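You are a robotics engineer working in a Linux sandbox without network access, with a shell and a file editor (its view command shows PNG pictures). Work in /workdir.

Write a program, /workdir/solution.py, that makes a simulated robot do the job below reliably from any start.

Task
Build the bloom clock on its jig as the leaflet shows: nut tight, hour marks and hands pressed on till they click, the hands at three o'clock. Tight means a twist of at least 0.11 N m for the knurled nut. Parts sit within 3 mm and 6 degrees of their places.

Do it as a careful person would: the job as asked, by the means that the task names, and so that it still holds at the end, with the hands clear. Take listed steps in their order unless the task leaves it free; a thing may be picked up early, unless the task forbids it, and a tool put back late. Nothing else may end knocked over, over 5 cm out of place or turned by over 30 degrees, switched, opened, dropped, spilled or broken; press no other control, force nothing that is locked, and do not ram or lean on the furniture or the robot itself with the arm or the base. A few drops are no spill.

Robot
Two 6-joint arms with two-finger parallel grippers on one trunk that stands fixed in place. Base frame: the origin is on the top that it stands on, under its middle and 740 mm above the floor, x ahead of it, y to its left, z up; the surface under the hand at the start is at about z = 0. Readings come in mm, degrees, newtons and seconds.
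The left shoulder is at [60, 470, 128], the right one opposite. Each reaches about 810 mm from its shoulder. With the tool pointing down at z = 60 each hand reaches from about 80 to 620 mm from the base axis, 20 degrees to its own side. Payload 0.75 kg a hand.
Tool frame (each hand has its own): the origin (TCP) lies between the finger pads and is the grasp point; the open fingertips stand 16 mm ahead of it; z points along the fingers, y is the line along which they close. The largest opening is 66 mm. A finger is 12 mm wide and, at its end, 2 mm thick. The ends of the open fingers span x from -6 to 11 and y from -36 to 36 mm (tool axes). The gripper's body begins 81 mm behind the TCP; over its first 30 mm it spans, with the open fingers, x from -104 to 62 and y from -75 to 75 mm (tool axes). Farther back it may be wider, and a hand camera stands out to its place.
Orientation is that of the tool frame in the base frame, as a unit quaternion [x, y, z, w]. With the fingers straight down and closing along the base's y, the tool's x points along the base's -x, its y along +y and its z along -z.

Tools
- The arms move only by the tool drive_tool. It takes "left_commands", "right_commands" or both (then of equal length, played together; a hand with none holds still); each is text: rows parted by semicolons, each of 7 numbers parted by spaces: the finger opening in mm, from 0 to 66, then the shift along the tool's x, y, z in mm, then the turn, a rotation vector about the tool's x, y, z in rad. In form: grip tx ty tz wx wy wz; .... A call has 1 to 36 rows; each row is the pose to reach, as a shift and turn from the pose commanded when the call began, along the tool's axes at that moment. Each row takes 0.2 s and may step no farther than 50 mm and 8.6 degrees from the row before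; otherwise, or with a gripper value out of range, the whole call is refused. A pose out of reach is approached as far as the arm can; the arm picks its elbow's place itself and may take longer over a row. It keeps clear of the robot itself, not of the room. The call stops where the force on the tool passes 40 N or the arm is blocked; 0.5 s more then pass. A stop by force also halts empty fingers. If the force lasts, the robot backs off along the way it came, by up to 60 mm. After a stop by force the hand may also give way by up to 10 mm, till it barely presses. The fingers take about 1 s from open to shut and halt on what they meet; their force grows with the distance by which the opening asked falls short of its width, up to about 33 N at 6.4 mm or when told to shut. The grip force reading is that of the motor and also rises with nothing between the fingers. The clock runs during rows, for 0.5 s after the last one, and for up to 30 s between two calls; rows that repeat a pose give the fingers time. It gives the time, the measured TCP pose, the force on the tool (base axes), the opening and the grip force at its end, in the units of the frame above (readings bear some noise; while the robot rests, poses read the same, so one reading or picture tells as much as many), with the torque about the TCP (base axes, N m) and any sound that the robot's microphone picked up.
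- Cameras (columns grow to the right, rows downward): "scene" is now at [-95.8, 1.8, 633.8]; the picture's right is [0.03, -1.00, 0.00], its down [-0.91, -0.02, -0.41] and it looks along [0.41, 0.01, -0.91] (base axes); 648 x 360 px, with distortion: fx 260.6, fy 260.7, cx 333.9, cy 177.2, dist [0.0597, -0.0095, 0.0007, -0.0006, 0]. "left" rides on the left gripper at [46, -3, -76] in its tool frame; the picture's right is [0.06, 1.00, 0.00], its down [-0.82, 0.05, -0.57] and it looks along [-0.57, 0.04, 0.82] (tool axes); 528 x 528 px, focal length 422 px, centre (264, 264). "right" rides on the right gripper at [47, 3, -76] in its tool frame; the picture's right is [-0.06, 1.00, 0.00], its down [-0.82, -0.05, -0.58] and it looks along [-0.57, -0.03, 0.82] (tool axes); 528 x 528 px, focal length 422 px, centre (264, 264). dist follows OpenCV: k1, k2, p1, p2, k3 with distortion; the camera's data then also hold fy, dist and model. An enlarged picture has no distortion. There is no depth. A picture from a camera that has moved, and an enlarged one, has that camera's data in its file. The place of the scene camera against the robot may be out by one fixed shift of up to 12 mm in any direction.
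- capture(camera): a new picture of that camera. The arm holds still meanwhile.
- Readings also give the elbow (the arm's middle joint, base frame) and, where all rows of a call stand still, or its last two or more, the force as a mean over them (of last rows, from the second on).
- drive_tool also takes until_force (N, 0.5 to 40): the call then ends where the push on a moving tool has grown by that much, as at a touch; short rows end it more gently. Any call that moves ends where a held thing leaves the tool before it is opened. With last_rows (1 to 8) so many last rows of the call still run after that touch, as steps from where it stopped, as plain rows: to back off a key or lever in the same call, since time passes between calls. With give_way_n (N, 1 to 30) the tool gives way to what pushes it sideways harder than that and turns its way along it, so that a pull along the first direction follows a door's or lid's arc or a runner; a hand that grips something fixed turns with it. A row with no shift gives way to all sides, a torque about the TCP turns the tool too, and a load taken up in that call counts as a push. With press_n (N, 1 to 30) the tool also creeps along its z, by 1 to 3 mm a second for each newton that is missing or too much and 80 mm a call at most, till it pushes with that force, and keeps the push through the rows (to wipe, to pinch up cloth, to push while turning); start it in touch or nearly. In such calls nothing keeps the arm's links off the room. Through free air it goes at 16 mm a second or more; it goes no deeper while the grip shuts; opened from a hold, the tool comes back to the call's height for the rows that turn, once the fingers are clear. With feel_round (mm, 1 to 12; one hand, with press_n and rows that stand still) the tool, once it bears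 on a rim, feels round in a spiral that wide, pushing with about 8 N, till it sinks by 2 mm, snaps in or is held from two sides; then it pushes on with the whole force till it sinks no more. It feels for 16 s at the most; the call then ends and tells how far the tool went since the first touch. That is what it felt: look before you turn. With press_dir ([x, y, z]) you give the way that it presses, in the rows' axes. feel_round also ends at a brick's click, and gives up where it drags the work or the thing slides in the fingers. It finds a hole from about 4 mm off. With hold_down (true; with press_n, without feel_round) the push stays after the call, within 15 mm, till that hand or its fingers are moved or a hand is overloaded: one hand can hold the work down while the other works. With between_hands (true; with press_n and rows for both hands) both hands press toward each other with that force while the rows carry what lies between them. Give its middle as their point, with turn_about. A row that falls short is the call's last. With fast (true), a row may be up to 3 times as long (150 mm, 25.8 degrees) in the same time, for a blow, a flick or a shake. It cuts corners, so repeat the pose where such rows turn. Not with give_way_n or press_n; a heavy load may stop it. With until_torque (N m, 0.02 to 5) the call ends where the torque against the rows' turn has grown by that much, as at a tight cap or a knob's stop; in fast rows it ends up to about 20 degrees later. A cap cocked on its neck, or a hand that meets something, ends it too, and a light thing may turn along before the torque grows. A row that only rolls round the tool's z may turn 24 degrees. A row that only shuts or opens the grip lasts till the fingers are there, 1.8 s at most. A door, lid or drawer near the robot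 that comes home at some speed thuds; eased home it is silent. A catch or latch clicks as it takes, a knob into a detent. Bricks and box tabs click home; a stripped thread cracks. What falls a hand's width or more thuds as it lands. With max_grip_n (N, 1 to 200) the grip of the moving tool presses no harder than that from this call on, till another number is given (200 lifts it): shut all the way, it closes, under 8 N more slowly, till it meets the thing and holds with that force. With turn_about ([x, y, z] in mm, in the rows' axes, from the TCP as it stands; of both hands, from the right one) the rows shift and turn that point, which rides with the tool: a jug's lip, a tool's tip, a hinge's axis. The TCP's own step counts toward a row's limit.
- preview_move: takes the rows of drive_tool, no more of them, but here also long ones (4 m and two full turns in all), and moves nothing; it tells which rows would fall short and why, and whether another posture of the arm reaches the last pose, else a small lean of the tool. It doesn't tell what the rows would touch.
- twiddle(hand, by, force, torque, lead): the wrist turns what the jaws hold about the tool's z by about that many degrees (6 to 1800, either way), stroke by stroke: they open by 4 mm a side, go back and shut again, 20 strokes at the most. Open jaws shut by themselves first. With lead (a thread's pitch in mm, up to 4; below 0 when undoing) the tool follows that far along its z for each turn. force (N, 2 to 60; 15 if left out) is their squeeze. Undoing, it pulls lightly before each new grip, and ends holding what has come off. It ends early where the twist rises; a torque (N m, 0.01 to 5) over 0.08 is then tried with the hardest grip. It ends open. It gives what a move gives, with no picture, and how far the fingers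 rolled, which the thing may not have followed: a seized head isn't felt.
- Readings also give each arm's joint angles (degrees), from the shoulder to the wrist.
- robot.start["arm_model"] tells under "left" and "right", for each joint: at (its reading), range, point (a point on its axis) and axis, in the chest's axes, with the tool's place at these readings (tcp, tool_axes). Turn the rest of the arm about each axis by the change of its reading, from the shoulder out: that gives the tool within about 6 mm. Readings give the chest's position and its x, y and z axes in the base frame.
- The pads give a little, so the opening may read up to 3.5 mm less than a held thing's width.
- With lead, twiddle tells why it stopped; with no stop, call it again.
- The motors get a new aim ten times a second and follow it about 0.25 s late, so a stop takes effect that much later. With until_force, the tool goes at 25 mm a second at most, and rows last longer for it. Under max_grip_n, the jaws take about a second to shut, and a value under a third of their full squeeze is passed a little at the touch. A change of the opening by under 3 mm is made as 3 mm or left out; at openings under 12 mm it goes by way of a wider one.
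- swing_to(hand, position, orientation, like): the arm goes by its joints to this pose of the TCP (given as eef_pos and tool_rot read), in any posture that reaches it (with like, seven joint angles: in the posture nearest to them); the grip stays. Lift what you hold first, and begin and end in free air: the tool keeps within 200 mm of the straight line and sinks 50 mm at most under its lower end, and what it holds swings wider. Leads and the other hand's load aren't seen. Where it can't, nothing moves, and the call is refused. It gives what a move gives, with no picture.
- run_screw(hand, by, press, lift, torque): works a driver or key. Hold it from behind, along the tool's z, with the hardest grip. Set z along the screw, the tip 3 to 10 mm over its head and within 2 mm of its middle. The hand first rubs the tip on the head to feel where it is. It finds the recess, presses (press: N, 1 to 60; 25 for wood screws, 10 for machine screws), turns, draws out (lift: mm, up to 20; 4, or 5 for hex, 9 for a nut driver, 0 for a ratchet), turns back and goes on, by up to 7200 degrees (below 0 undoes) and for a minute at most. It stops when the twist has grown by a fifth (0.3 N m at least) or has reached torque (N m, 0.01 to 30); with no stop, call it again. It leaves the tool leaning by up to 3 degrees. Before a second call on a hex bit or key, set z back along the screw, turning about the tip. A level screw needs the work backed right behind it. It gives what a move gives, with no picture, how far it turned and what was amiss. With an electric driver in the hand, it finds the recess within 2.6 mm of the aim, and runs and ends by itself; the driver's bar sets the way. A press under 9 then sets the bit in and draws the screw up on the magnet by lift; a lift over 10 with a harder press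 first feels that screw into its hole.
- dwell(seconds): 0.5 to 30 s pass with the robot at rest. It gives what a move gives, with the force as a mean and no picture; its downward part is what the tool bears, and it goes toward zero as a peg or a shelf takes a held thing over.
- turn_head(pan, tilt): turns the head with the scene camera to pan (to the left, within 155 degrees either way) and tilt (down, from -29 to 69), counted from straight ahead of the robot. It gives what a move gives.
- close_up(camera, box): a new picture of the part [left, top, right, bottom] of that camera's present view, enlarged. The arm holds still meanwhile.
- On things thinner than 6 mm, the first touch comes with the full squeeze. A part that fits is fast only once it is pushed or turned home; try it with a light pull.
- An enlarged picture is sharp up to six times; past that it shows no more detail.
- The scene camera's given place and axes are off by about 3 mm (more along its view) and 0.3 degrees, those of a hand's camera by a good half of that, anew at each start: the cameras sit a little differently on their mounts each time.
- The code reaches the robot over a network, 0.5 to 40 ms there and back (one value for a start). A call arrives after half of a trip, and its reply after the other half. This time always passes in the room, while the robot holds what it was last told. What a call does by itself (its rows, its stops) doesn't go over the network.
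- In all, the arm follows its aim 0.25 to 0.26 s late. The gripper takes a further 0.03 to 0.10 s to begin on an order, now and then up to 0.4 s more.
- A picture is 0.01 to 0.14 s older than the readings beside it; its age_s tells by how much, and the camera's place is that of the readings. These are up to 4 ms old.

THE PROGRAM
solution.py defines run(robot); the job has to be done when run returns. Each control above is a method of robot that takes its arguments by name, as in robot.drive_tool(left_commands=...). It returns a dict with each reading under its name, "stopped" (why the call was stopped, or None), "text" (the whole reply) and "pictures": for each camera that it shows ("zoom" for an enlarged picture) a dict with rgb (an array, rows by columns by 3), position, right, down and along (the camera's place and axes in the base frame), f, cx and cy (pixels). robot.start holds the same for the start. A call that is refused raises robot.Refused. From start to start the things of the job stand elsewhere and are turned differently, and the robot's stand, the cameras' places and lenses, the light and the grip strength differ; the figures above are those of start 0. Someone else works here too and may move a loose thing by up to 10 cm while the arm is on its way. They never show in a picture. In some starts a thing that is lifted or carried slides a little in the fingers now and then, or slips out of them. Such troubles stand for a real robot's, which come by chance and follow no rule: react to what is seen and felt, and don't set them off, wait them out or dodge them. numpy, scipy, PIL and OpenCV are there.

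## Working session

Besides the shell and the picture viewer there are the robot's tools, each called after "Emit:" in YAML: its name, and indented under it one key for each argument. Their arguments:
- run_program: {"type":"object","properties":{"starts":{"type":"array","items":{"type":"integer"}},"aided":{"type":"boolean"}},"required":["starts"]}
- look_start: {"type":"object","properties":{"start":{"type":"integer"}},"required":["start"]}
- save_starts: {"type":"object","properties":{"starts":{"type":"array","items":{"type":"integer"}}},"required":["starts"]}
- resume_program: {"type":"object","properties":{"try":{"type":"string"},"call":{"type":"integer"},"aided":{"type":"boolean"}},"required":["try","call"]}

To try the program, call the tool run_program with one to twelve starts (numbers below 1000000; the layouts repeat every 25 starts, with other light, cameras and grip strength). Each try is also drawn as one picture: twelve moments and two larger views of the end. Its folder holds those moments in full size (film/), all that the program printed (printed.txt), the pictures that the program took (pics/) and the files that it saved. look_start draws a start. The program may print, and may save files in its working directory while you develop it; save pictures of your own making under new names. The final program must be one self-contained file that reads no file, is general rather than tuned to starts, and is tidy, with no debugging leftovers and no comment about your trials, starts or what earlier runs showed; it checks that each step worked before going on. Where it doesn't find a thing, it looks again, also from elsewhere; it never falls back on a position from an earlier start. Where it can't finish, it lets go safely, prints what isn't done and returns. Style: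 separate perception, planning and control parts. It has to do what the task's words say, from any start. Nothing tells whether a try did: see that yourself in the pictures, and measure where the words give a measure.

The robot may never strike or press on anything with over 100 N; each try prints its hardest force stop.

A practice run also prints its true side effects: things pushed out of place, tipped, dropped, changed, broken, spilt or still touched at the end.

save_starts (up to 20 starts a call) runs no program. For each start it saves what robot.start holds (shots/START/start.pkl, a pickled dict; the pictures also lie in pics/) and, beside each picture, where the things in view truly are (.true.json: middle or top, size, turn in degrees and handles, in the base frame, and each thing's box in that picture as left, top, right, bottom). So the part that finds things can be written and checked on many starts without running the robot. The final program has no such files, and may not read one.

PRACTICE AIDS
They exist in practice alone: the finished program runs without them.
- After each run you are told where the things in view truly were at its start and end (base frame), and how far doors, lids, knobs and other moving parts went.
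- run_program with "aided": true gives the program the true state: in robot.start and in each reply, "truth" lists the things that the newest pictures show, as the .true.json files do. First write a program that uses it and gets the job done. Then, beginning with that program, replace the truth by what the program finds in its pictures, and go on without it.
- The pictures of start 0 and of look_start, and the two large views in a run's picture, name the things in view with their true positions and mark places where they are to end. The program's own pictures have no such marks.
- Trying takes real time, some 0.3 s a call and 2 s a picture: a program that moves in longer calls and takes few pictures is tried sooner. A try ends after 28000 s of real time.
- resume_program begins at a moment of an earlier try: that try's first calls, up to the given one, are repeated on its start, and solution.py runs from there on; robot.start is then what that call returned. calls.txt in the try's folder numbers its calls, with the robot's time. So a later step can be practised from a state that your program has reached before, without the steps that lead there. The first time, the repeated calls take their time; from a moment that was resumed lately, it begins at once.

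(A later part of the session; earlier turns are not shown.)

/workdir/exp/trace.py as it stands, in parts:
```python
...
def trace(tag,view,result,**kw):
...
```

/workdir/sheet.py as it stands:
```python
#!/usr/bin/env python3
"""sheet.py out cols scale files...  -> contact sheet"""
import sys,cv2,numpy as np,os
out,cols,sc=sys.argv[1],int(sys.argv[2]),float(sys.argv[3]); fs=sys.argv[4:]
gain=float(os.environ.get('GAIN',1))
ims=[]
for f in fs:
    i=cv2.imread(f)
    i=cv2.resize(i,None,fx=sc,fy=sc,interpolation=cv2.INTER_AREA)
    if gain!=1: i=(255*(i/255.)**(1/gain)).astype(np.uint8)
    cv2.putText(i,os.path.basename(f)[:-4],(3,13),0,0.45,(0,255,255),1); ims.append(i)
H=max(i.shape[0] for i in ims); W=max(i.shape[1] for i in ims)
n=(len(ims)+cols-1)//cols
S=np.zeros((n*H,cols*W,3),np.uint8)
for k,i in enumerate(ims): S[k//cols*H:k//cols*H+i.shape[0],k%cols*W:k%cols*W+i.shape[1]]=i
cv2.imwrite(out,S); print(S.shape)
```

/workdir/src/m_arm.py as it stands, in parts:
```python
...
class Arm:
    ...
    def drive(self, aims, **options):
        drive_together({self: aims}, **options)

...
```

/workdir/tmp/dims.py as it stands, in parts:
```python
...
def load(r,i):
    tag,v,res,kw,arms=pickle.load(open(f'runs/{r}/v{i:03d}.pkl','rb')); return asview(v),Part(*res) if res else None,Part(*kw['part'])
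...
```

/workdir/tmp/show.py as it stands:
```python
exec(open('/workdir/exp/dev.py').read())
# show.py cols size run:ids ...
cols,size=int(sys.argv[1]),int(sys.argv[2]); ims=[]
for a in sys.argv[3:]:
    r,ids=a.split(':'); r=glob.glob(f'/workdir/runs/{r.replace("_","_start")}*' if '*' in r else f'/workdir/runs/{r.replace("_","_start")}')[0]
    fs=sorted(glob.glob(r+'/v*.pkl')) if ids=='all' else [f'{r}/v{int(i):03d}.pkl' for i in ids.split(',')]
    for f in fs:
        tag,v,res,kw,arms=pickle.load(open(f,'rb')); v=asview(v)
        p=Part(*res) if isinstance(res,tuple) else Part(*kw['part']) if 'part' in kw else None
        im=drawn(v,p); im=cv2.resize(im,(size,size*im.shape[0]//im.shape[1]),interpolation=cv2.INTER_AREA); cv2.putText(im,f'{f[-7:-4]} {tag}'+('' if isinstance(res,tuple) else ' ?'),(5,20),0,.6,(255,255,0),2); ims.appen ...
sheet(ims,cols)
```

Emit:
run_program:
  starts: [0,2,4,7]

```text
start 0: the program ran to its end; ended at 1352 s after 1067 calls; force stops 0; side effects: none; picture: runs/036_start0/film.png
truly, at the start (base frame, mm): clock movement middle [197.0, -165.0, 25.0], turned 7.0 degrees; rubber washer middle [353.0, -357.0, 23.0], turned -90.0 degrees; painted clock face middle [250.0, 177.0, 48.0], turned -124.0 degrees; knurled nut middle [252.0, -284.0, 5.0], turned -14.0 degrees; large hour mark middle [427.0, -141.0, 7.0], turned -92.0 degrees; small hour mark middle [233.0, -239.0, 7.0], turned -153.0 degrees; large hour mark middle [454.0, -228.0, 7.0], turned -1.0 degrees; small hour mark middle [317.0, -283.0, 14.0], turned -90.0 degrees; small hour mark middle [269.0, -338.0, 7.0], turned -66.0 degrees; large hour mark middle [494.0, -352.0, 7.0], turned 22.0 degrees; small hour mark middle [272.0,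 -184.0, 7.0], turned 124.0 degrees; small hour mark middle [353.0, -247.0, 14.0], turned -90.0 degrees; large hour mark middle [389.0, -319.0, 14.0], turned -90.0 degrees; small hour mark middle [353.0, -283.0, 14.0], turned -90.0 degrees; small hour mark middle [466.0, -282.0, 7.0], turned -144.0 degrees; hour hand middle [148.0, -296.0, 4.0], turned 35.0 degrees
truly, at the end (base frame, mm): painted clock face middle [308.0, -61.0, 62.0], turned -91.0 degrees; knurled nut middle [308.0, -60.0, 69.0], turned -4.0 degrees; large hour mark middle [309.0, 13.0, 67.0], turned -108.0 degrees; small hour mark middle [373.0, -25.0, 67.0], turned -111.0 degrees; large hour mark middle [234.0, -60.0, 67.0], turned 112.0 degrees; small hour mark middle [245.0, -23.0, 67.0], turned 134.0 degrees; large hour mark middle [307.0, -135.0, 67.0], turned -60.0 degrees; small hour mark middle [244.0, -97.0, 67.0], turned -62.0 degrees; small hour mark middle [272.0, 4.0, 67.0], turned -115.0 degrees; hour hand middle [148.0, -296.0, 4.0], turned 35.0 degrees; minute hand middle [218.0, -434.0, 4.0], turned -146.0 degrees; face rest middle [250.0, 177.0, 23.0], turned -124.0 degrees; oak frame strip middle [312.0, 359.0, 11.0], turned 180.0 degrees; oak frame strip middle [308.0, 411.0, 11.0], turned -1.0 degrees; pin holder middle [353.0, -283.0, 13.0], turned -90.0 degrees; oak frame strip middle [312.0, 463.0, 11.0], turned -179.0 degrees
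FAILED at small mark 8

start 2: the program ran to its end; ended at 203 s after 251 calls; force stops 0; side effects: none; picture: runs/036_start2/film.png
truly, at the start (base frame, mm): clock movement middle [414.0, 36.0, 25.0], turned -70.0 degrees; rubber washer middle [353.0, -357.0, 23.0], turned -90.0 degrees; painted clock face middle [304.0, 209.0, 48.0], turned -69.0 degrees; knurled nut middle [92.0, -225.0, 5.0], turned -154.0 degrees; large hour mark middle [405.0, -166.0, 7.0], turned 31.0 degrees; small hour mark middle [180.0, -190.0, 7.0], turned -84.0 degrees; small hour mark middle [317.0, -247.0, 14.0], turned -90.0 degrees; large hour mark middle [389.0, -247.0, 14.0], turned -90.0 degrees; small hour mark middle [153.0, -310.0, 7.0], turned 129.0 degrees; small hour mark middle [179.0, -375.0, 7.0], turned -74.0 degrees; large hour mark middle [389.0, -283.0, 14.0], turned -90.0 degrees; small hour mark middle [245.0, -208.0, 7.0], turned -110.0 degrees; small hour mark middle [268.0, -261.0, 7.0], turned -171.0 degrees; large hour mark middle [459.0, -382.0, 7.0], turned -31.0 degrees; small hour mark middle [353.0, -283.0, 14.0], turned -90.0 degrees; small hour mark middle [285.0, -294.0, 6.0], turned -92.0 degrees
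truly, at the end (base frame, mm): clock movement middle [307.0, -61.0, 65.0], turned -90.0 degrees; rubber washer middle [307.0, -61.0, 58.0], turned -60.0 degrees; painted clock face middle [304.0, 209.0, 48.0], turned -69.0 degrees; knurled nut middle [92.0, -225.0, 5.0], turned -154.0 degrees; large hour mark middle [405.0, -166.0, 7.0], turned 31.0 degrees; small hour mark middle [180.0, -190.0, 7.0], turned -84.0 degrees; small hour mark middle [317.0, -247.0, 14.0], turned -90.0 degrees; large hour mark middle [389.0, -247.0, 14.0], turned -90.0 degrees; small hour mark middle [153.0, -310.0, 7.0], turned 129.0 degrees; small hour mark middle [179.0, -375.0, 7.0], turned -74.0 degrees; large hour mark middle [389.0, -283.0, 14.0], turned -90.0 degrees; small hour mark middle [245.0, -208.0, 7.0], turned -110.0 degrees; small hour mark middle [268.0, -261.0, 7.0], turned -171.0 degrees; large hour mark middle [459.0, -382.0, 7.0], turned -31.0 degrees; small hour mark middle [353.0, -283.0, 14.0], turned -90.0 degrees; small hour mark middle [285.0, -294.0, 6.0], turned -92.0 degrees
FAILED at face

start 4: the program ran to its end; ended at 1132 s after 992 calls; force stops 0; side effects: none; picture: runs/036_start4/film.png
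truly, at the start (base frame, mm): clock movement middle [434.0, -3.0, 25.0], turned -58.0 degrees; rubber washer middle [392.0, -377.0, 23.0], turned -99.0 degrees; painted clock face middle [362.0, 171.0, 48.0], turned -94.0 degrees; knurled nut middle [188.0, -179.0, 5.0], turned -18.0 degrees; large hour mark middle [417.0, -175.0, 7.0], turned -107.0 degrees; small hour mark middle [233.0, -129.0, 7.0], turned -157.0 degrees; small hour mark middle [313.0, -171.0, 6.0], turned 9.0 degrees; large hour mark middle [444.0, -274.0, 14.0], turned -99.0 degrees; small hour mark middle [273.0, -236.0, 7.0], turned 1.0 degrees; small hour mark middle [362.0, -334.0, 14.0], turned -99.0 degrees; large hour mark middle [438.0, -309.0, 14.0], turned -99.0 degrees; small hour mark middle [186.0, -116.0, 7.0], turned 118.0 degrees; small hour mark middle [408.0, -268.0, 14.0], turned -99.0 degrees; large hour mark middle [433.0, -345.0, 14.0], turned -99.0 degrees; small hour mark middle [301.0, -294.0, 7.0], turned -27.0 degrees; small hour mark middle [185.0, -218.0, 7.0], turned 64.0 degrees
truly, at the end (base frame, mm): clock movement middle [308.0, -61.0, 65.0], turned -90.0 degrees; painted clock face middle [307.0, -61.0, 62.0], turned -91.0 degrees; knurled nut middle [308.0, -61.0, 69.0], turned -12.0 degrees; large hour mark middle [308.0, 13.0, 67.0], turned -94.0 degrees; small hour mark middle [372.0, -25.0, 67.0], turned -145.0 degrees; small hour mark middle [345.0, 3.0, 67.0], turned -141.0 degrees; large hour mark middle [233.0, -59.0, 67.0], turned -55.0 degrees; small hour mark middle [371.0, -99.0, 67.0], turned 15.0 degrees; small hour mark middle [343.0, -125.0, 67.0], turned -71.0 degrees; large hour mark middle [381.0, -62.0, 67.0], turned -87.0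 degrees; small hour mark middle [271.0, 4.0, 67.0], turned 158.0 degrees; small hour mark middle [269.0, -124.0, 67.0], turned -71.0 degrees; large hour mark middle [306.0, -135.0, 67.0], turned -70.0 degrees; small hour mark middle [242.0, -97.0, 67.0], turned -1.0 degrees; small hour mark middle [244.0, -23.0, 67.0], turned 77.0 degrees; hour hand middle [306.0, -81.0, 79.0], turned -93.0 degrees
done

start 7: the program ran to its end; ended at 1548 s after 1188 calls; force stops 0; side effects: none; picture: runs/036_start7/film.png
truly, at the start (base frame, mm): clock movement middle [488.0, -173.0, 25.0], turned -78.0 degrees; rubber washer middle [403.0, -407.0, 23.0], turned -90.0 degrees; painted clock face middle [346.0, 81.0, 48.0], turned -92.0 degrees; knurled nut middle [175.0, -279.0, 5.0], turned -37.0 degrees; large hour mark middle [506.0, -285.0, 7.0], turned -97.0 degrees; small hour mark middle [367.0, -261.0, 14.0], turned -90.0 degrees; small hour mark middle [296.0, -239.0, 7.0], turned 34.0 degrees; large hour mark middle [272.0, -196.0, 7.0], turned 148.0 degrees; small hour mark middle [318.0, -275.0, 7.0], turned -171.0 degrees; small hour mark middle [200.0, -427.0, 7.0], turned -81.0 degrees; large hour mark middle [468.0, -319.0, 8.0], turned 40.0 degrees; small hour mark middle [336.0, -213.0, 7.0], turned 109.0 degrees; small hour mark middle [403.0, -297.0, 14.0], turned -90.0 degrees; large hour mark middle [496.0, -359.0, 7.0], turned -16.0 degrees; small hour mark middle [251.0, -283.0, 7.0], turned 45.0 degrees; small hour mark middle [403.0, -369.0, 14.0], turned -90.0 degrees
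truly, at the end (base frame, mm): clock movement middle [357.0, -111.0, 65.0], turned -90.0 degrees; painted clock face middle [358.0, -110.0, 62.0], turned -90.0 degrees; knurled nut middle [357.0, -111.0, 69.0], turned -53.0 degrees; large hour mark middle [432.0, -110.0, 67.0], turned -68.0 degrees; small hour mark middle [321.0, -174.0, 67.0], turned -75.0 degrees; small hour mark middle [395.0, -46.0, 67.0], turned -29.0 degrees; large hour mark middle [284.0, -110.0, 67.0], turned 161.0 degrees; small hour mark middle [422.0, -73.0, 67.0], turned 145.0 degrees; small hour mark middle [294.0, -147.0, 67.0], turned -39.0 degrees; large hour mark middle [358.0, -36.0, 67.0], turned 108.0 degrees; small hour mark middle [294.0, -73.0, 67.0], turned -146.0 degrees; small hour mark middle [422.0, -147.0, 67.0], turned -75.0 degrees; large hour mark middle [358.0, -184.0, 67.0], turned 15.0 degrees; small hour mark middle [321.0, -46.0, 67.0], turned 59.0 degrees; small hour mark middle [395.0, -174.0, 67.0], turned -59.0 degrees; hour hand middle [359.0, -131.0, 79.0], turned -86.0 degrees
FAILED at minute hand
```

```bash
cd /workdir && cat > why.sh <<'E'
#!/bin/bash
# why.sh run [before]: troubles of a run, with the lines before them
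for d in /workdir/runs/$1*; do echo "--- $(basename $d) $(tail -n 1 $d/trace.txt | cut -c1-80)"; grep -h -B${2:-0} "TROUBLE\|Error" $d/trace.txt | grep -v '^--' | cut -c1-${3:-170}; grep -h "leant\|thud\|crack" $d/drive.txt | sed 's/q=.*gf=//' | cut -c1-150 | head -5; done
E
chmod +x why.sh; ./why.sh 036 2
```

```text
--- 036_start0 291 t=1352 TROUBLE why=the small mark is no longer where it was
226 t=1046 examine small mark [275.26  11.44  71.52] tilt 91.0 [(0.57, 'sm', 0), (0.64, 'sm', 91), (0.48, 'la', 93), (0.28, 'la', 90)] d=[ 5.95 21.17  6.5 ] [ 88.79  55.5
227 t=1049 hover NONE small mark [275.26  11.44  71.52] [(0.47, 'sm', 92)] lean=35.8 pitch=55.0
228 t=1049 TROUBLE why=the small mark is no longer where it was
242 t=1118 examine small mark [275.63  11.21  71.52] tilt 90.3 [(0.57, 'sm', 0), (0.64, 'sm', 90), (0.48, 'la', 92), (0.62, 'sm', 180)] d=[ 5.78 19.19  6.5 ] [ 91.56  51.
243 t=1121 hover NONE small mark [275.63  11.21  71.52] [(0.42, 'sm', 91)] lean=35.34 pitch=55.0
244 t=1121 TROUBLE why=the small mark is no longer where it was
259 t=1193 examine small mark [269.73   1.46  65.02] tilt 0.0 [(0.61, 'sm', 0), (0.39, 'la', 83), (0.49, 'la', 94), (0.39, 'la', 90)] d=[ 2.34 12.12  0.  ] [0. 0. 0.]
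260 t=1196 hover NONE small mark [269.73   1.46  65.02] [(0.51, 'sm', 0)] lean=17.88 pitch=18.0
261 t=1196 TROUBLE why=the small mark is no longer where it was
273 t=1259 examine NONE small mark [242.57 -36.56  65.02] [(0.53, 'sm', 0), (0.44, 'la', 89), (0.39, 'la', 47), (0.37, 'la', 44)]
274 t=1262 examine NONE small mark [242.57 -36.56  65.02] [(0.44, 'sm', 0), (0.34, 'sm', 48), (0.42, 'sm', 89), (0.38, 'la', 89)]
275 t=1262 TROUBLE why=no small mark can be taken
289 t=1349 examine small mark [275.09  10.82  71.52] tilt 88.8 [(0.55, 'sm', 0), (0.61, 'sm', 89), (0.49, 'sm', 90), (0.5, 'la', 93)] d=[ 4.94 18.    6.5 ] [ 86.82  54.29
290 t=1352 hover NONE small mark [275.09  10.82  71.52] [(0.49, 'sm', 87)] lean=33.76 pitch=55.0
291 t=1352 TROUBLE why=the small mark is no longer where it was
--- 036_start2  37 t=192 TROUBLE why=there is no room for both hands at the face's rim
 23 t=192 survey n=[8. 4. 0. 1. 1. 1. 1.] board=[ 358.64 -285.4    -0.02]
 24 t=192 shaft movement [312.05 -62.96  40.  ] tilt 0.0 [(0.97, 'wa', 0)] d=[-0.36 -0.07  0.  ] [0. 0. 0.] share=0.87
 25 t=192 TROUBLE why=there is no room for both hands at the face's rim
 26 t=192 survey n=[8. 4. 0. 1. 1. 1. 1.] board=[ 358.65 -285.3     0.  ]
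 27 t=192 shaft movement [312.08 -62.95  40.  ] tilt 0.0 [(0.97, 'wa', 0)] d=[-0.33 -0.07  0.  ] [0. 0. 0.] share=0.85
 28 t=192 TROUBLE why=there is no room for both hands at the face's rim
 29 t=192 survey n=[8. 4. 0. 1. 1. 1. 1.] board=[ 358.65 -285.3     0.  ]
 30 t=192 shaft movement [312.07 -62.94  40.  ] tilt 0.0 [(0.97, 'wa', 0)] d=[-0.34 -0.05  0.  ] [0. 0. 0.] share=0.88
 31 t=192 TROUBLE why=there is no room for both hands at the face's rim
 32 t=192 survey n=[8. 4. 0. 1. 1. 1. 1.] board=[ 358.65 -285.3     0.  ]
 33 t=192 shaft movement [312.09 -62.92  40.  ] tilt 0.0 [(0.97, 'wa', 0)] d=[-0.32 -0.04  0.  ] [0. 0. 0.] share=0.9
 34 t=192 TROUBLE why=there is no room for both hands at the face's rim
 35 t=192 survey n=[8. 4. 0. 1. 1. 1. 1.] board=[ 358.63 -285.31   -0.01]
 36 t=192 shaft movement [312.13 -62.97  40.  ] tilt 0.0 [(0.97, 'wa', 0)] d=[-0.28 -0.08  0.  ] [0. 0. 0.] share=0.89
 37 t=192 TROUBLE why=there is no room for both hands at the face's rim
--- 036_start4 == checkpoint minute hand call 991 t=1128.5
 38 t=280 examine nut [ 189.3  -176.75    0.  ] tilt 0.0 [(0.98, 'nu', 0)] d=[0.01 0.27 0.  ] [0. 0. 0.]
 39 t=282 hover NONE nut [ 189.3  -176.75    0.  ] [(0.0, 'nu', 0)] lean=0.07 pitch=0.0
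 40 t=282 TROUBLE why=the nut is no longer where it was
196 t=930 gripped opening=11.6 off=[-0.71 -1.01 -0.67]
197 t=932 held small mark [ 235.47 -126.61   28.46] tilt 2.1 [(0.98, 'sm', 2)] d=[-0.63  0.23 -0.06] [2.54 0.4  0.  ]
198 t=932 TROUBLE why=there is no free way
222 t=1014 gripped opening=11.6 off=[0.01 0.81 0.03]
223 t=1016 held small mark [ 314.6  -161.76   34.93] tilt 89.9 [(1.0, 'sm', 90)] d=[ 0.3   0.61 -0.26] [-0.18 -0.22  0.  ]
224 t=1016 TROUBLE why=there is no free way
--- 036_start7 342 t=1548 TROUBLE why=no minute hand can be taken
140 t=732 push force=25.0 F=[10.8  8.7 10.1] p=[ 394.16 -174.53   59.79]
141 t=735 push force=29.0 F=[-5.7 -5.3  0.5] p=[ 394.63 -174.29   56.31]
142 t=735 TROUBLE why=the small mark does not click
151 t=760 push force=25.0 F=[-1.7 -5.9  5.9] p=[293.65 -71.77  62.49]
152 t=763 push force=29.0 F=[-4.6 -7.8  6.1] p=[293.58 -71.8   62.3 ]
153 t=763 TROUBLE why=the small mark does not click
210 t=1000 sunk off=[-0.51 -0.61  3.65]
211 t=1001 sunk off=[-0.26 -0.43  2.56]
212 t=1001 TROUBLE why=the small mark does not go into its place
269 t=1186 sunk off=[ 0.2  -0.16  2.01]
270 t=1186 held hour hand [ 356.66 -111.61   77.22] tilt 1.0 [(0.9, 'ho', 1)] d=[-0.1   0.09  0.21] [-0.35  0.99  2.  ]
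271 t=1186 TROUBLE why=the hour hand has turned in the fingers
284 t=1232 examine minute hand [ 203.8  -477.43    0.  ] tilt 0.0 [(0.84, 'mi', 0), (0.85, 'mi', 0), (0.84, 'mi', 0), (0.85, 'mi', 0)] d=[0.27 0.8  0.  ] [0.   0.   1.25]
285 t=1239 hover NONE minute hand [ 203.8  -477.43    0.  ] [(0.0, 'mi', 0)] lean=10.03 pitch=10.0
286 t=1239 TROUBLE why=the minute hand is no longer where it was
301 t=1322 examine NONE hour hand [ 364.13 -123.81   65.04] [(0.23, 'ho', 0), (0.24, 'ho', 0), (0.21, 'ho', 0), (0.22, 'ho', 0)]
302 t=1326 examine NONE hour hand [ 364.13 -123.81   65.04] [(0.22, 'ho', 0), (0.28, 'ho', 0), (0.29, 'ho', 0), (0.27, 'ho', 0)]
303 t=1326 TROUBLE why=no minute hand can be taken
316 t=1407 examine NONE hour hand [ 363.24 -122.6    65.04] [(0.25, 'ho', 0), (0.26, 'ho', 0), (0.32, 'ho', 0), (0.25, 'ho', 0)]
317 t=1410 examine NONE hour hand [ 363.24 -122.6    65.04] [(0.24, 'ho', 0), (0.22, 'ho', 0), (0.25, 'ho', 0), (0.25, 'ho', 0)]
318 t=1410 TROUBLE why=no minute hand can be taken
327 t=1470 search n=[6. 0. 0. 0. 0. 1. 3.]
328 t=1470 awkward p=[ 172.39 -538.14    0.  ] axis=[0. 0. 1.]
329 t=1470 TROUBLE why=no minute hand can be taken
340 t=1545 examine NONE hour hand [ 364.08 -123.74   65.04] [(0.26, 'ho', 0), (0.25, 'ho', 0), (0.22, 'ho', 0), (0.16, 'ho', 0)]
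341 t=1548 examine NONE hour hand [ 364.08 -123.74   65.04] [(0.23, 'ho', 0), (0.25, 'ho', 0), (0.24, 'ho', 0), (0.2, 'ho', 0)]
342 t=1548 TROUBLE why=no minute hand can be taken
```

View /workdir/runs/036_start4/film.png

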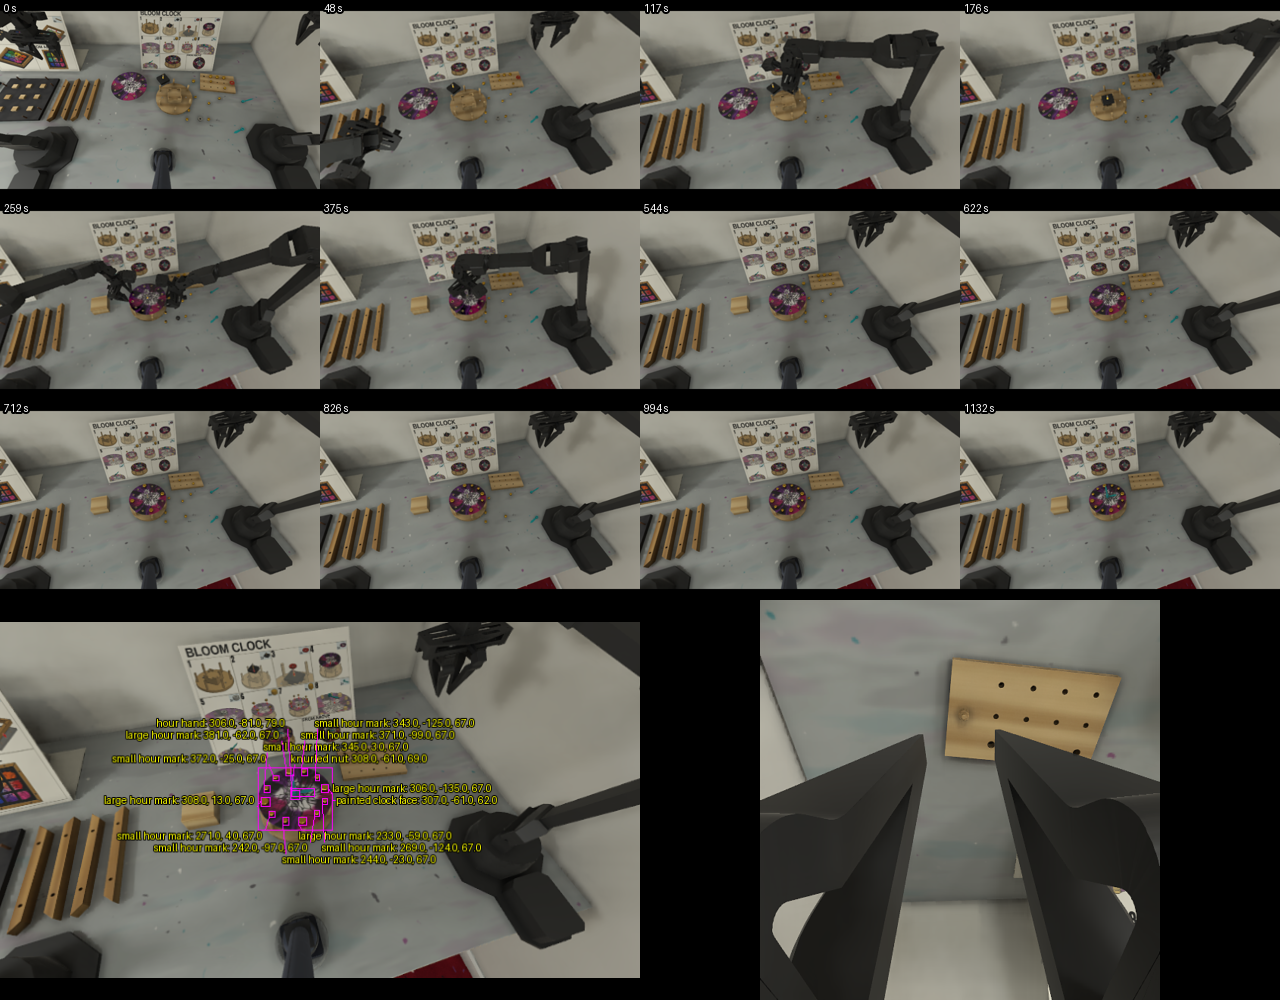

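```bash
cd /workdir && grep "survey\|search\|gripped\|pushed" runs/036_start0/trace.txt | cut -c1-120 | head -60; ls runs/036_start0 | grep -v "^v"; ls runs/036_start0/film; python3 sheet.py tmp/a.png 2 1 runs/036_start0/film/$(ls runs/036_start0/film | sort | tail -3 | head -1) runs/036_start7/film/$(ls runs/036_start7/film | sort | tail -3 | head -1)
```

```text
  1 t=117 survey n=[8. 4. 1. 1. 1. 1. 1.] board=[ 357.58 -280.04    0.69]
  5 t=136 gripped opening=6.2 off=[ 0.18 -0.26 -0.64]
 11 t=158 survey n=[8. 4. 1. 1. 1. 1. 1.] board=[ 357.51 -280.05    0.7 ]
 15 t=172 gripped opening=25.0 off=[0.34 0.05 0.49]
 24 t=199 survey n=[8. 4. 0. 1. 1. 1. 1.] board=[ 357.54 -280.16    0.64]
 36 t=258 survey n=[8. 4. 0. 1. 1. 1. 1.] board=[ 357.63 -280.18    0.65]
 40 t=269 gripped opening=20.8 off=[ 0.25 -0.02 -0.08]
 74 t=502 survey n=[8. 4. 0. 0. 1. 1. 1.] board=[ 357.39 -280.      0.67]
 78 t=519 gripped opening=17.4 off=[0.22 0.19 0.18]
 86 t=538 pushed off=[-0.42 -0.13 -0.31]
 87 t=546 survey n=[8. 3. 0. 0. 1. 1. 1.] board=[ 357.24 -280.03    0.49]
 91 t=560 gripped opening=17.4 off=[-0.19 -0.25  0.53]
 99 t=578 pushed off=[-0.07 -0.41 -2.1 ]
100 t=587 survey n=[8. 2. 0. 0. 1. 1. 1.] board=[ 357.19 -280.03    0.52]
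104 t=606 gripped opening=17.4 off=[-0.64 -0.07 -0.62]
112 t=627 pushed off=[-0.48 -0.67 -0.4 ]
113 t=636 survey n=[8. 1. 0. 0. 1. 1. 1.] board=[ 357.26 -280.      0.51]
117 t=652 gripped opening=17.4 off=[0.32 0.25 0.46]
125 t=680 pushed off=[-0.77 -0.11 -0.03]
126 t=690 survey n=[8. 0. 0. 0. 1. 1. 1.] board=[ 357.22 -280.03    0.51]
130 t=703 gripped opening=11.5 off=[-0.25 -0.15  0.56]
137 t=718 pushed off=[ 0.23 -0.72 -0.07]
138 t=726 survey n=[7. 0. 0. 0. 1. 1. 1.] board=[ 357.23 -280.05    0.48]
142 t=741 gripped opening=11.5 off=[ 0.17 -0.46 -0.61]
151 t=768 pushed off=[ 0.22 -0.54  0.1 ]
152 t=776 survey n=[6. 0. 0. 0. 1. 1. 1.] board=[ 357.24 -280.08    0.5 ]
156 t=788 gripped opening=11.5 off=[-0.1  -0.11 -0.22]
163 t=804 pushed off=[-0.47 -0.39  0.3 ]
164 t=812 survey n=[5. 0. 0. 0. 1. 1. 1.] board=[ 357.02 -280.53    0.74]
168 t=829 gripped opening=11.4 off=[ 0.43  0.03 -0.53]
175 t=841 pushed off=[ 0.21 -0.04 -0.07]
176 t=850 survey n=[4. 0. 0. 0. 1. 1. 1.] board=[ 357.17 -280.53    0.76]
180 t=863 gripped opening=11.5 off=[ 0.03 -0.58 -0.51]
187 t=877 pushed off=[-0.31 -0.24 -0.04]
188 t=886 survey n=[3. 0. 0. 0. 1. 1. 1.] board=[ 357.1  -280.57    0.79]
192 t=901 gripped opening=11.4 off=[-0.18  0.04 -0.44]
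199 t=917 pushed off=[ 0.23 -0.28  0.01]
200 t=926 survey n=[2. 0. 0. 0. 1. 1. 1.] board=[ 356.79 -280.52    0.68]
204 t=947 gripped opening=11.5 off=[ 0.26 -0.2  -0.06]
211 t=969 pushed off=[ 0.08 -0.05  0.02]
212 t=978 survey n=[1. 0. 0. 0. 1. 1. 1.] board=[ 357.08 -280.56    0.77]
215 t=1004 search n=[3. 0. 0. 0. 1. 1. 1.]
216 t=1008 search n=[3. 0. 0. 0. 1. 1. 1.]
217 t=1012 search n=[3. 0. 0. 0. 1. 1. 1.]
218 t=1015 search n=[3. 0. 0. 2. 1. 1. 1.]
219 t=1018 search n=[3. 0. 0. 2. 1. 1. 1.]
220 t=1021 search n=[3. 0. 0. 2. 1. 1. 1.]
221 t=1029 search n=[3. 0. 0. 3. 1. 1. 1.]
222 t=1032 search n=[3. 0. 0. 3. 1. 1. 1.]
229 t=1055 survey n=[1. 0. 0. 3. 1. 1. 1.] board=[ 357.09 -280.55    0.77]
231 t=1075 search n=[3. 0. 0. 3. 1. 1. 1.]
232 t=1079 search n=[3. 0. 0. 3. 1. 1. 1.]
233 t=1083 search n=[3. 0. 0. 3. 1. 1. 1.]
234 t=1086 search n=[3. 0. 0. 3. 1. 1. 1.]
235 t=1089 search n=[3. 0. 0. 3. 1. 1. 1.]
236 t=1092 search n=[3. 0. 0. 3. 1. 1. 1.]
237 t=1100 search n=[3. 0. 0. 3. 1. 1. 1.]
238 t=1103 search n=[3. 0. 0. 3. 1. 1. 1.]
245 t=1127 survey n=[1. 0. 0. 3. 1. 1. 1.] board=[ 357.12 -280.53    0.78]
247 t=1148 search n=[4. 0. 0. 3. 1. 1. 1.]
calls.txt
drive.txt
film
film.png
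pics
printed.txt
solution.py
tau.txt
trace.txt
00_0s.png
01_44s.png
02_127s.png
03_199s.png
04_335s.png
05_503s.png
06_636s.png
07_764s.png
08_978s.png
09_1114s.png
10_1284s.png
11_1352s.png
(400, 1280, 3)
```

```bash
cd /workdir && sed -n '/^212 /,/^228 /p' runs/036_start0/trace.txt | grep -v search | cut -c1-200; ls runs/036_start0/pics | tail -3;  python3 tmp/show.py 4 330 036_0:213,214,223,224,225,226 036_7:284,285; cp tmp/a.png tmp/b.png; python3 sheet.py tmp/a.png 2 1 runs/036_start0/film/08_978s.png runs/036_start7/film/$(ls runs/036_start7/film | sort | tail -1)
```

```text
212 t=978 survey n=[1. 0. 0. 0. 1. 1. 1.] board=[ 357.08 -280.56    0.77]
213 t=983 examine small mark [ 313.15 -158.45   14.  ] tilt 180.0 [(0.94, 'sm', 180), (0.64, 'sm', 48), (0.44, 'sm', 0), (0.49, 'sm', 85)] d=[ 2.28 -0.33 14.  ] [  0. 180.   0.]
214 t=983 awkward p=[ 313.15 -158.45   14.  ] axis=[ 0.  0. -1.]
223 t=1032 awkward p=[ 313.15 -158.45   14.  ] axis=[ 0.  0. -1.]
224 t=1039 examine NONE small mark [243.27 -36.75  65.02] [(0.46, 'sm', 0), (0.42, 'la', 45), (0.39, 'la', 44), (0.45, 'la', 87)]
225 t=1043 examine NONE small mark [243.27 -36.75  65.02] [(0.5, 'sm', 0), (0.49, 'sm', 51), (0.37, 'la', 45), (0.36, 'la', 89)]
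226 t=1046 examine small mark [275.26  11.44  71.52] tilt 91.0 [(0.57, 'sm', 0), (0.64, 'sm', 91), (0.48, 'la', 93), (0.28, 'la', 90)] d=[ 5.95 21.17  6.5 ] [ 88.79  55.5  -87.29]
227 t=1049 hover NONE small mark [275.26  11.44  71.52] [(0.47, 'sm', 92)] lean=35.8 pitch=55.0
228 t=1049 TROUBLE why=the small mark is no longer where it was
998_zoom.png
999_zoom.json
999_zoom.png
(400, 1280, 3)Traceback (most recent call last):
  File "/workdir/tmp/show.py", line 8, in <module>
    tag,v,res,kw,arms=pickle.load(open(f,'rb')); v=asview(v)
                                  ~~~~^^^^^^^^
FileNotFoundError: [Errno 2] No such file or directory: '/workdir/runs/036_start0/v214.pkl'
```

View /workdir/tmp/b.png

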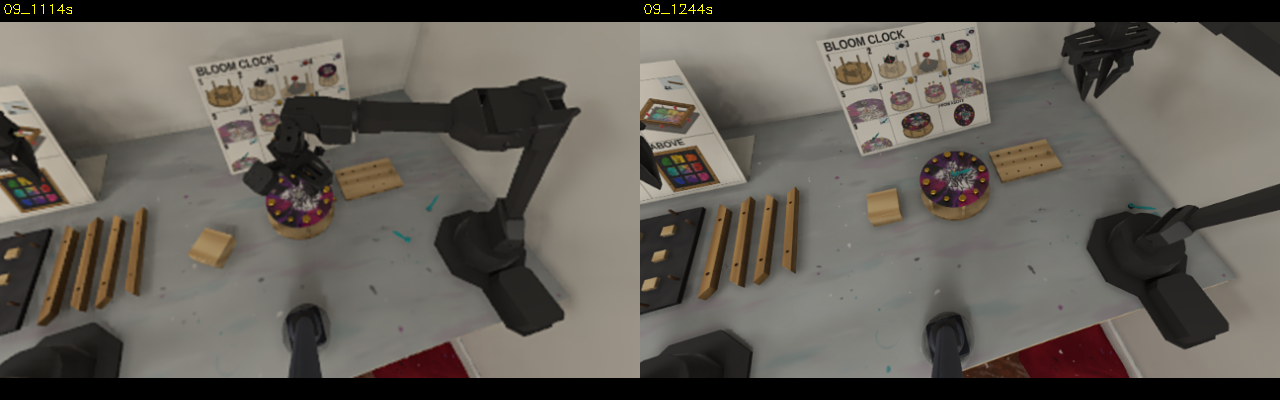

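View /workdir/tmp/a.png

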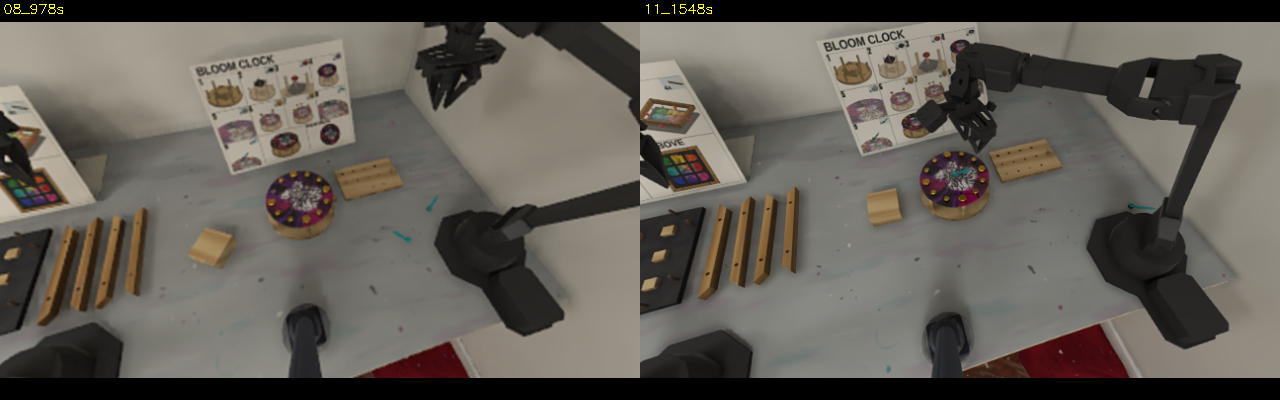

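```bash
cd /workdir && sed -n '/^129 /,/^162 /p;/^203 /,/^221 /p' runs/036_start7/trace.txt | cut -c1-135; grep -m3 "gf=3\|gf=2" runs/036_start7/drive.txt | cut -c1-150; cat > tmp/st.py <<'E'
exec(open('/workdir/exp/dev.py').read())
for s in range(20):
    T={}
    for f in glob.glob(f'shots/{s}/pics/*.true.json'):
        d=json.load(open(f)); d=d if isinstance(d,list) else d.get('things',d)
        for t in d: T[(t['name'],tuple(t['centre']))]=t
    print(s,[(n[:5],int(c[0]),int(c[1])) for (n,c) in T if 'oak' in n or 'face' in n or 'washer' in n])
E
python3 tmp/st.py
```

```text
129 t=699 hover small mark [ 334.75 -213.97    0.  ] tilt 0.0 [(0.93, 'sm', 0)] d=[ 0.02 -0.1   0.  ] [0. 0. 0.] lean=10.1 pitch=10.0
130 t=705 settle ok=1.0 secs=4.5 miss=[-0.37  0.09 -0.24]
131 t=707 gripped opening=11.5 off=[ 0.04  0.29 -0.34]
132 t=709 held small mark [ 332.97 -215.81   25.38] tilt 0.6 [(0.98, 'sm', 1)] d=[ 0.39  0.07 -0.19] [-0.32  0.23 -0.  ]
133 t=716 held small mark [ 409.29 -160.92   76.62] tilt 8.0 [(0.98, 'sm', 8)] d=[ 1.92  1.75 -2.3 ] [-0.21 -8.07  0.  ]
134 t=716 hole hour=2.0 d=[-0.78 -0.78 -0.02] pitch=18.19
135 t=721 settle ok=1.0 secs=3.3 miss=[-0.3  -0.29 -4.26]
136 t=723 sunk off=[-0.31 -0.36  1.88]
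137 t=726 push force=10.0 F=[-10.4 -10.6   1.4] p=[ 393.3  -175.21   61.83]
138 t=728 push force=15.0 F=[-1.5 -1.1  6.3] p=[ 393.39 -175.21   61.63]
139 t=730 push force=20.0 F=[-9.9 -8.9  3.3] p=[ 393.39 -175.21   61.53]
140 t=732 push force=25.0 F=[10.8  8.7 10.1] p=[ 394.16 -174.53   59.79]
141 t=735 push force=29.0 F=[-5.7 -5.3  0.5] p=[ 394.63 -174.29   56.31]
142 t=735 TROUBLE why=the small mark does not click
143 t=737 held small mark [ 390.68 -177.54  107.7 ] tilt 29.8 [0.43, 0.97] d=[-3.32 -3.02  7.74] [ 0.84 29.48  0.04]
144 t=742 held small mark [303.97 -58.66  81.41] tilt 0.4 [0.88, 0.88] d=[-0.29 -0.37  0.79] [ 0.16 -0.3  -0.  ]
145 t=742 hole hour=7.0 d=[0.08 0.76 0.07] pitch=11.01
146 t=749 settle ok=1.0 secs=5.7 miss=[-0.11 -0.37 -2.07]
147 t=751 sunk off=[-0.33 -0.05  2.49]
148 t=753 push force=10.0 F=[-4.7 -8.3  2.1] p=[293.69 -71.71  62.47]
149 t=756 push force=15.0 F=[-3.  -4.9  6.5] p=[293.72 -71.74  62.48]
150 t=758 push force=20.0 F=[-4.7 -7.6  3. ] p=[293.72 -71.64  62.38]
151 t=760 push force=25.0 F=[-1.7 -5.9  5.9] p=[293.65 -71.77  62.49]
152 t=763 push force=29.0 F=[-4.6 -7.8  6.1] p=[293.58 -71.8   62.3 ]
153 t=763 TROUBLE why=the small mark does not click
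154 t=765 held small mark [293.1  -72.49 103.44] tilt 1.1 [(0.95, 'sm', 1)] d=[ 0.04  0.04 -0.1 ] [-0.11  0.07 -0.  ]
155 t=770 held small mark [ 167.23 -146.03   21.09] tilt 0.2 [(0.95, 'sm', 0)] d=[-0.08 -0.03  0.1 ] [-0.02 -0.06 -0.  ]
156 t=780 survey n=[8. 0. 0. 0. 1. 1. 1.] board=[ 402.45 -334.01   -0.16]
157 t=785 examine small mark [ 149.03 -152.11   -0.  ] tilt 0.0 [(0.97, 'sm', 0), (0.64, 'sm', 85), (0.58, 'sm', 103), (0.61, 'sm', 54)
158 t=788 hover small mark [ 149.26 -151.78   -0.  ] tilt 0.0 [(0.95, 'sm', 0)] d=[0.23 0.33 0.  ] [0. 0. 0.] lean=0.1 pitch=0.0
159 t=794 settle ok=1.0 secs=4.5 miss=[ 0.26 -0.31  0.13]
160 t=796 gripped opening=11.2 off=[-0.26  0.24  0.13]
161 t=798 held small mark [ 148.62 -153.86   25.51] tilt 0.6 [(1.0, 'sm', 1)] d=[-0.36 -0.15 -0.24] [ 0.07  0.3  -0.  ]
162 t=801 held small mark [300.44 -56.82  81.58] tilt 0.2 [(1.0, 'sm', 0)] d=[-0.08 -0.02  0.2 ] [ 0.02 -0.09 -0.  ]
203 t=982 settle ok=1.0 secs=10.1 miss=[ 0.03 -0.01 -0.57]
204 t=983 gripped opening=11.5 off=[ 0.31 -0.1  -0.62]
205 t=985 held small mark [ 196.78 -427.66   27.22] tilt 0.5 [(0.98, 'sm', 1)] d=[-0.17  0.09 -0.21] [0.19 0.34 0.  ]
206 t=990 held small mark [ 304.25 -132.65   79.45] tilt 0.1 [(0.93, 'sm', 0)] d=[-0.02  0.01 -0.02] [ 0.09 -0.01  0.  ]
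207 t=990 hole hour=5.0 d=[-1.06  0.11 -0.01] pitch=10.24
208 t=997 settle ok=1.0 secs=4.5 miss=[ 0.24 -0.14 -0.39]
209 t=998 sunk off=[-0.5  -0.55  3.72]
210 t=1000 sunk off=[-0.51 -0.61  3.65]
211 t=1001 sunk off=[-0.26 -0.43  2.56]
212 t=1001 TROUBLE why=the small mark does not go into its place
213 t=1004 held small mark [ 292.09 -147.59  105.89] tilt 1.1 [(0.93, 'sm', 1)] d=[ 0.03 -0.02  0.06] [-0.2  -0.05 -0.  ]
214 t=1005 held small mark [ 301.68 -132.     80.24] tilt 0.3 [(1.0, 'sm', 0)] d=[ 0.   -0.   -0.01] [-0.02  0.01 -0.  ]
215 t=1005 hole hour=5.0 d=[-1.06 -0.53 -0.02] pitch=10.25
216 t=1007 settle ok=1.0 secs=0.0 miss=[ 0.26 -0.01 -0.46]
217 t=1009 sunk off=[-0.12 -0.48  3.59]
218 t=1010 sunk off=[-0.19 -0.93  1.36]
219 t=1012 push force=10.0 F=[-5.6 -7.7 -1.9] p=[ 292.52 -147.81   59.67]
220 t=1012 pushed off=[ 0.04 -0.86 -0.33]
== checkpoint small mark 5 call 833 t=1017.9
221 t=1021 survey n=[3. 0. 0. 0. 1. 1. 1.] board=[ 400.51 -335.43   -0.06]
140.5 r n=2 [ 488.32 -173.25   37.39] q=[34.1 32.1 80.4  1.5 57.7 -7.9] F=[-2.5 -1.2 -0.1] op=6.2 gf=33.4  
142.6 r n=8 [ 487.62 -173.69   61.3 ] q=[34.1 30.4 78.4  1.5 61.8 -7.8] F=[ 1.9  1.1 -1.7] op=6.2 gf=33.0  
148.9 r n=15 [ 375.4  -102.85  100.65] q=[50.7 21.2 85.8 -4.1 63.7 22.7] F=[-0.4 -1.2 -1.3] op=6.2 gf=33.2  
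0 [('rubbe', 353, -357), ('paint', 250, 177)]
1 [('rubbe', 353, -357), ('paint', 205, 142)]
2 [('rubbe', 353, -357), ('paint', 304, 209)]
3 [('rubbe', 403, -357), ('paint', 311, 137), ('oak f', 362, 463), ('oak f', 358, 515)]
4 [('rubbe', 392, -377), ('paint', 362, 171)]
5 [('rubbe', 353, -357), ('paint', 336, 132)]
6 [('rubbe', 403, -407), ('paint', 403, 158)]
7 [('rubbe', 403, -407), ('paint', 346, 81)]
8 [('rubbe', 353, -357), ('paint', 267, 205)]
9 [('rubbe', 353, -357), ('paint', 315, 171), ('oak f', 312, 463), ('oak f', 308, 515), ('oak f', 308, 411)]
10 [('rubbe', 403, -407), ('paint', 298, 102)]
11 [('rubbe', 403, -407), ('paint', 347, 73)]
12 [('rubbe', 399, -366), ('paint', 342, 206)]
13 [('rubbe', 377, -395), ('paint', 371, 110), ('oak f', 362, 463), ('oak f', 358, 515)]
14 [('rubbe', 403, -357), ('paint', 314, 135), ('oak f', 362, 463), ('oak f', 358, 515), ('oak f', 358, 411), ('oak f', 362, 359)]
15 [('rubbe', 353, -357), ('paint', 370, 182)]
16 [('rubbe', 357, -359), ('paint', 278, 109), ('oak f', 312, 463), ('oak f', 308, 515)]
17 [('rubbe', 353, -357), ('paint', 210, 151)]
18 [('rubbe', 403, -357), ('paint', 272, 141)]
19 [('rubbe', 353, -357), ('paint', 224, 201)]
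```

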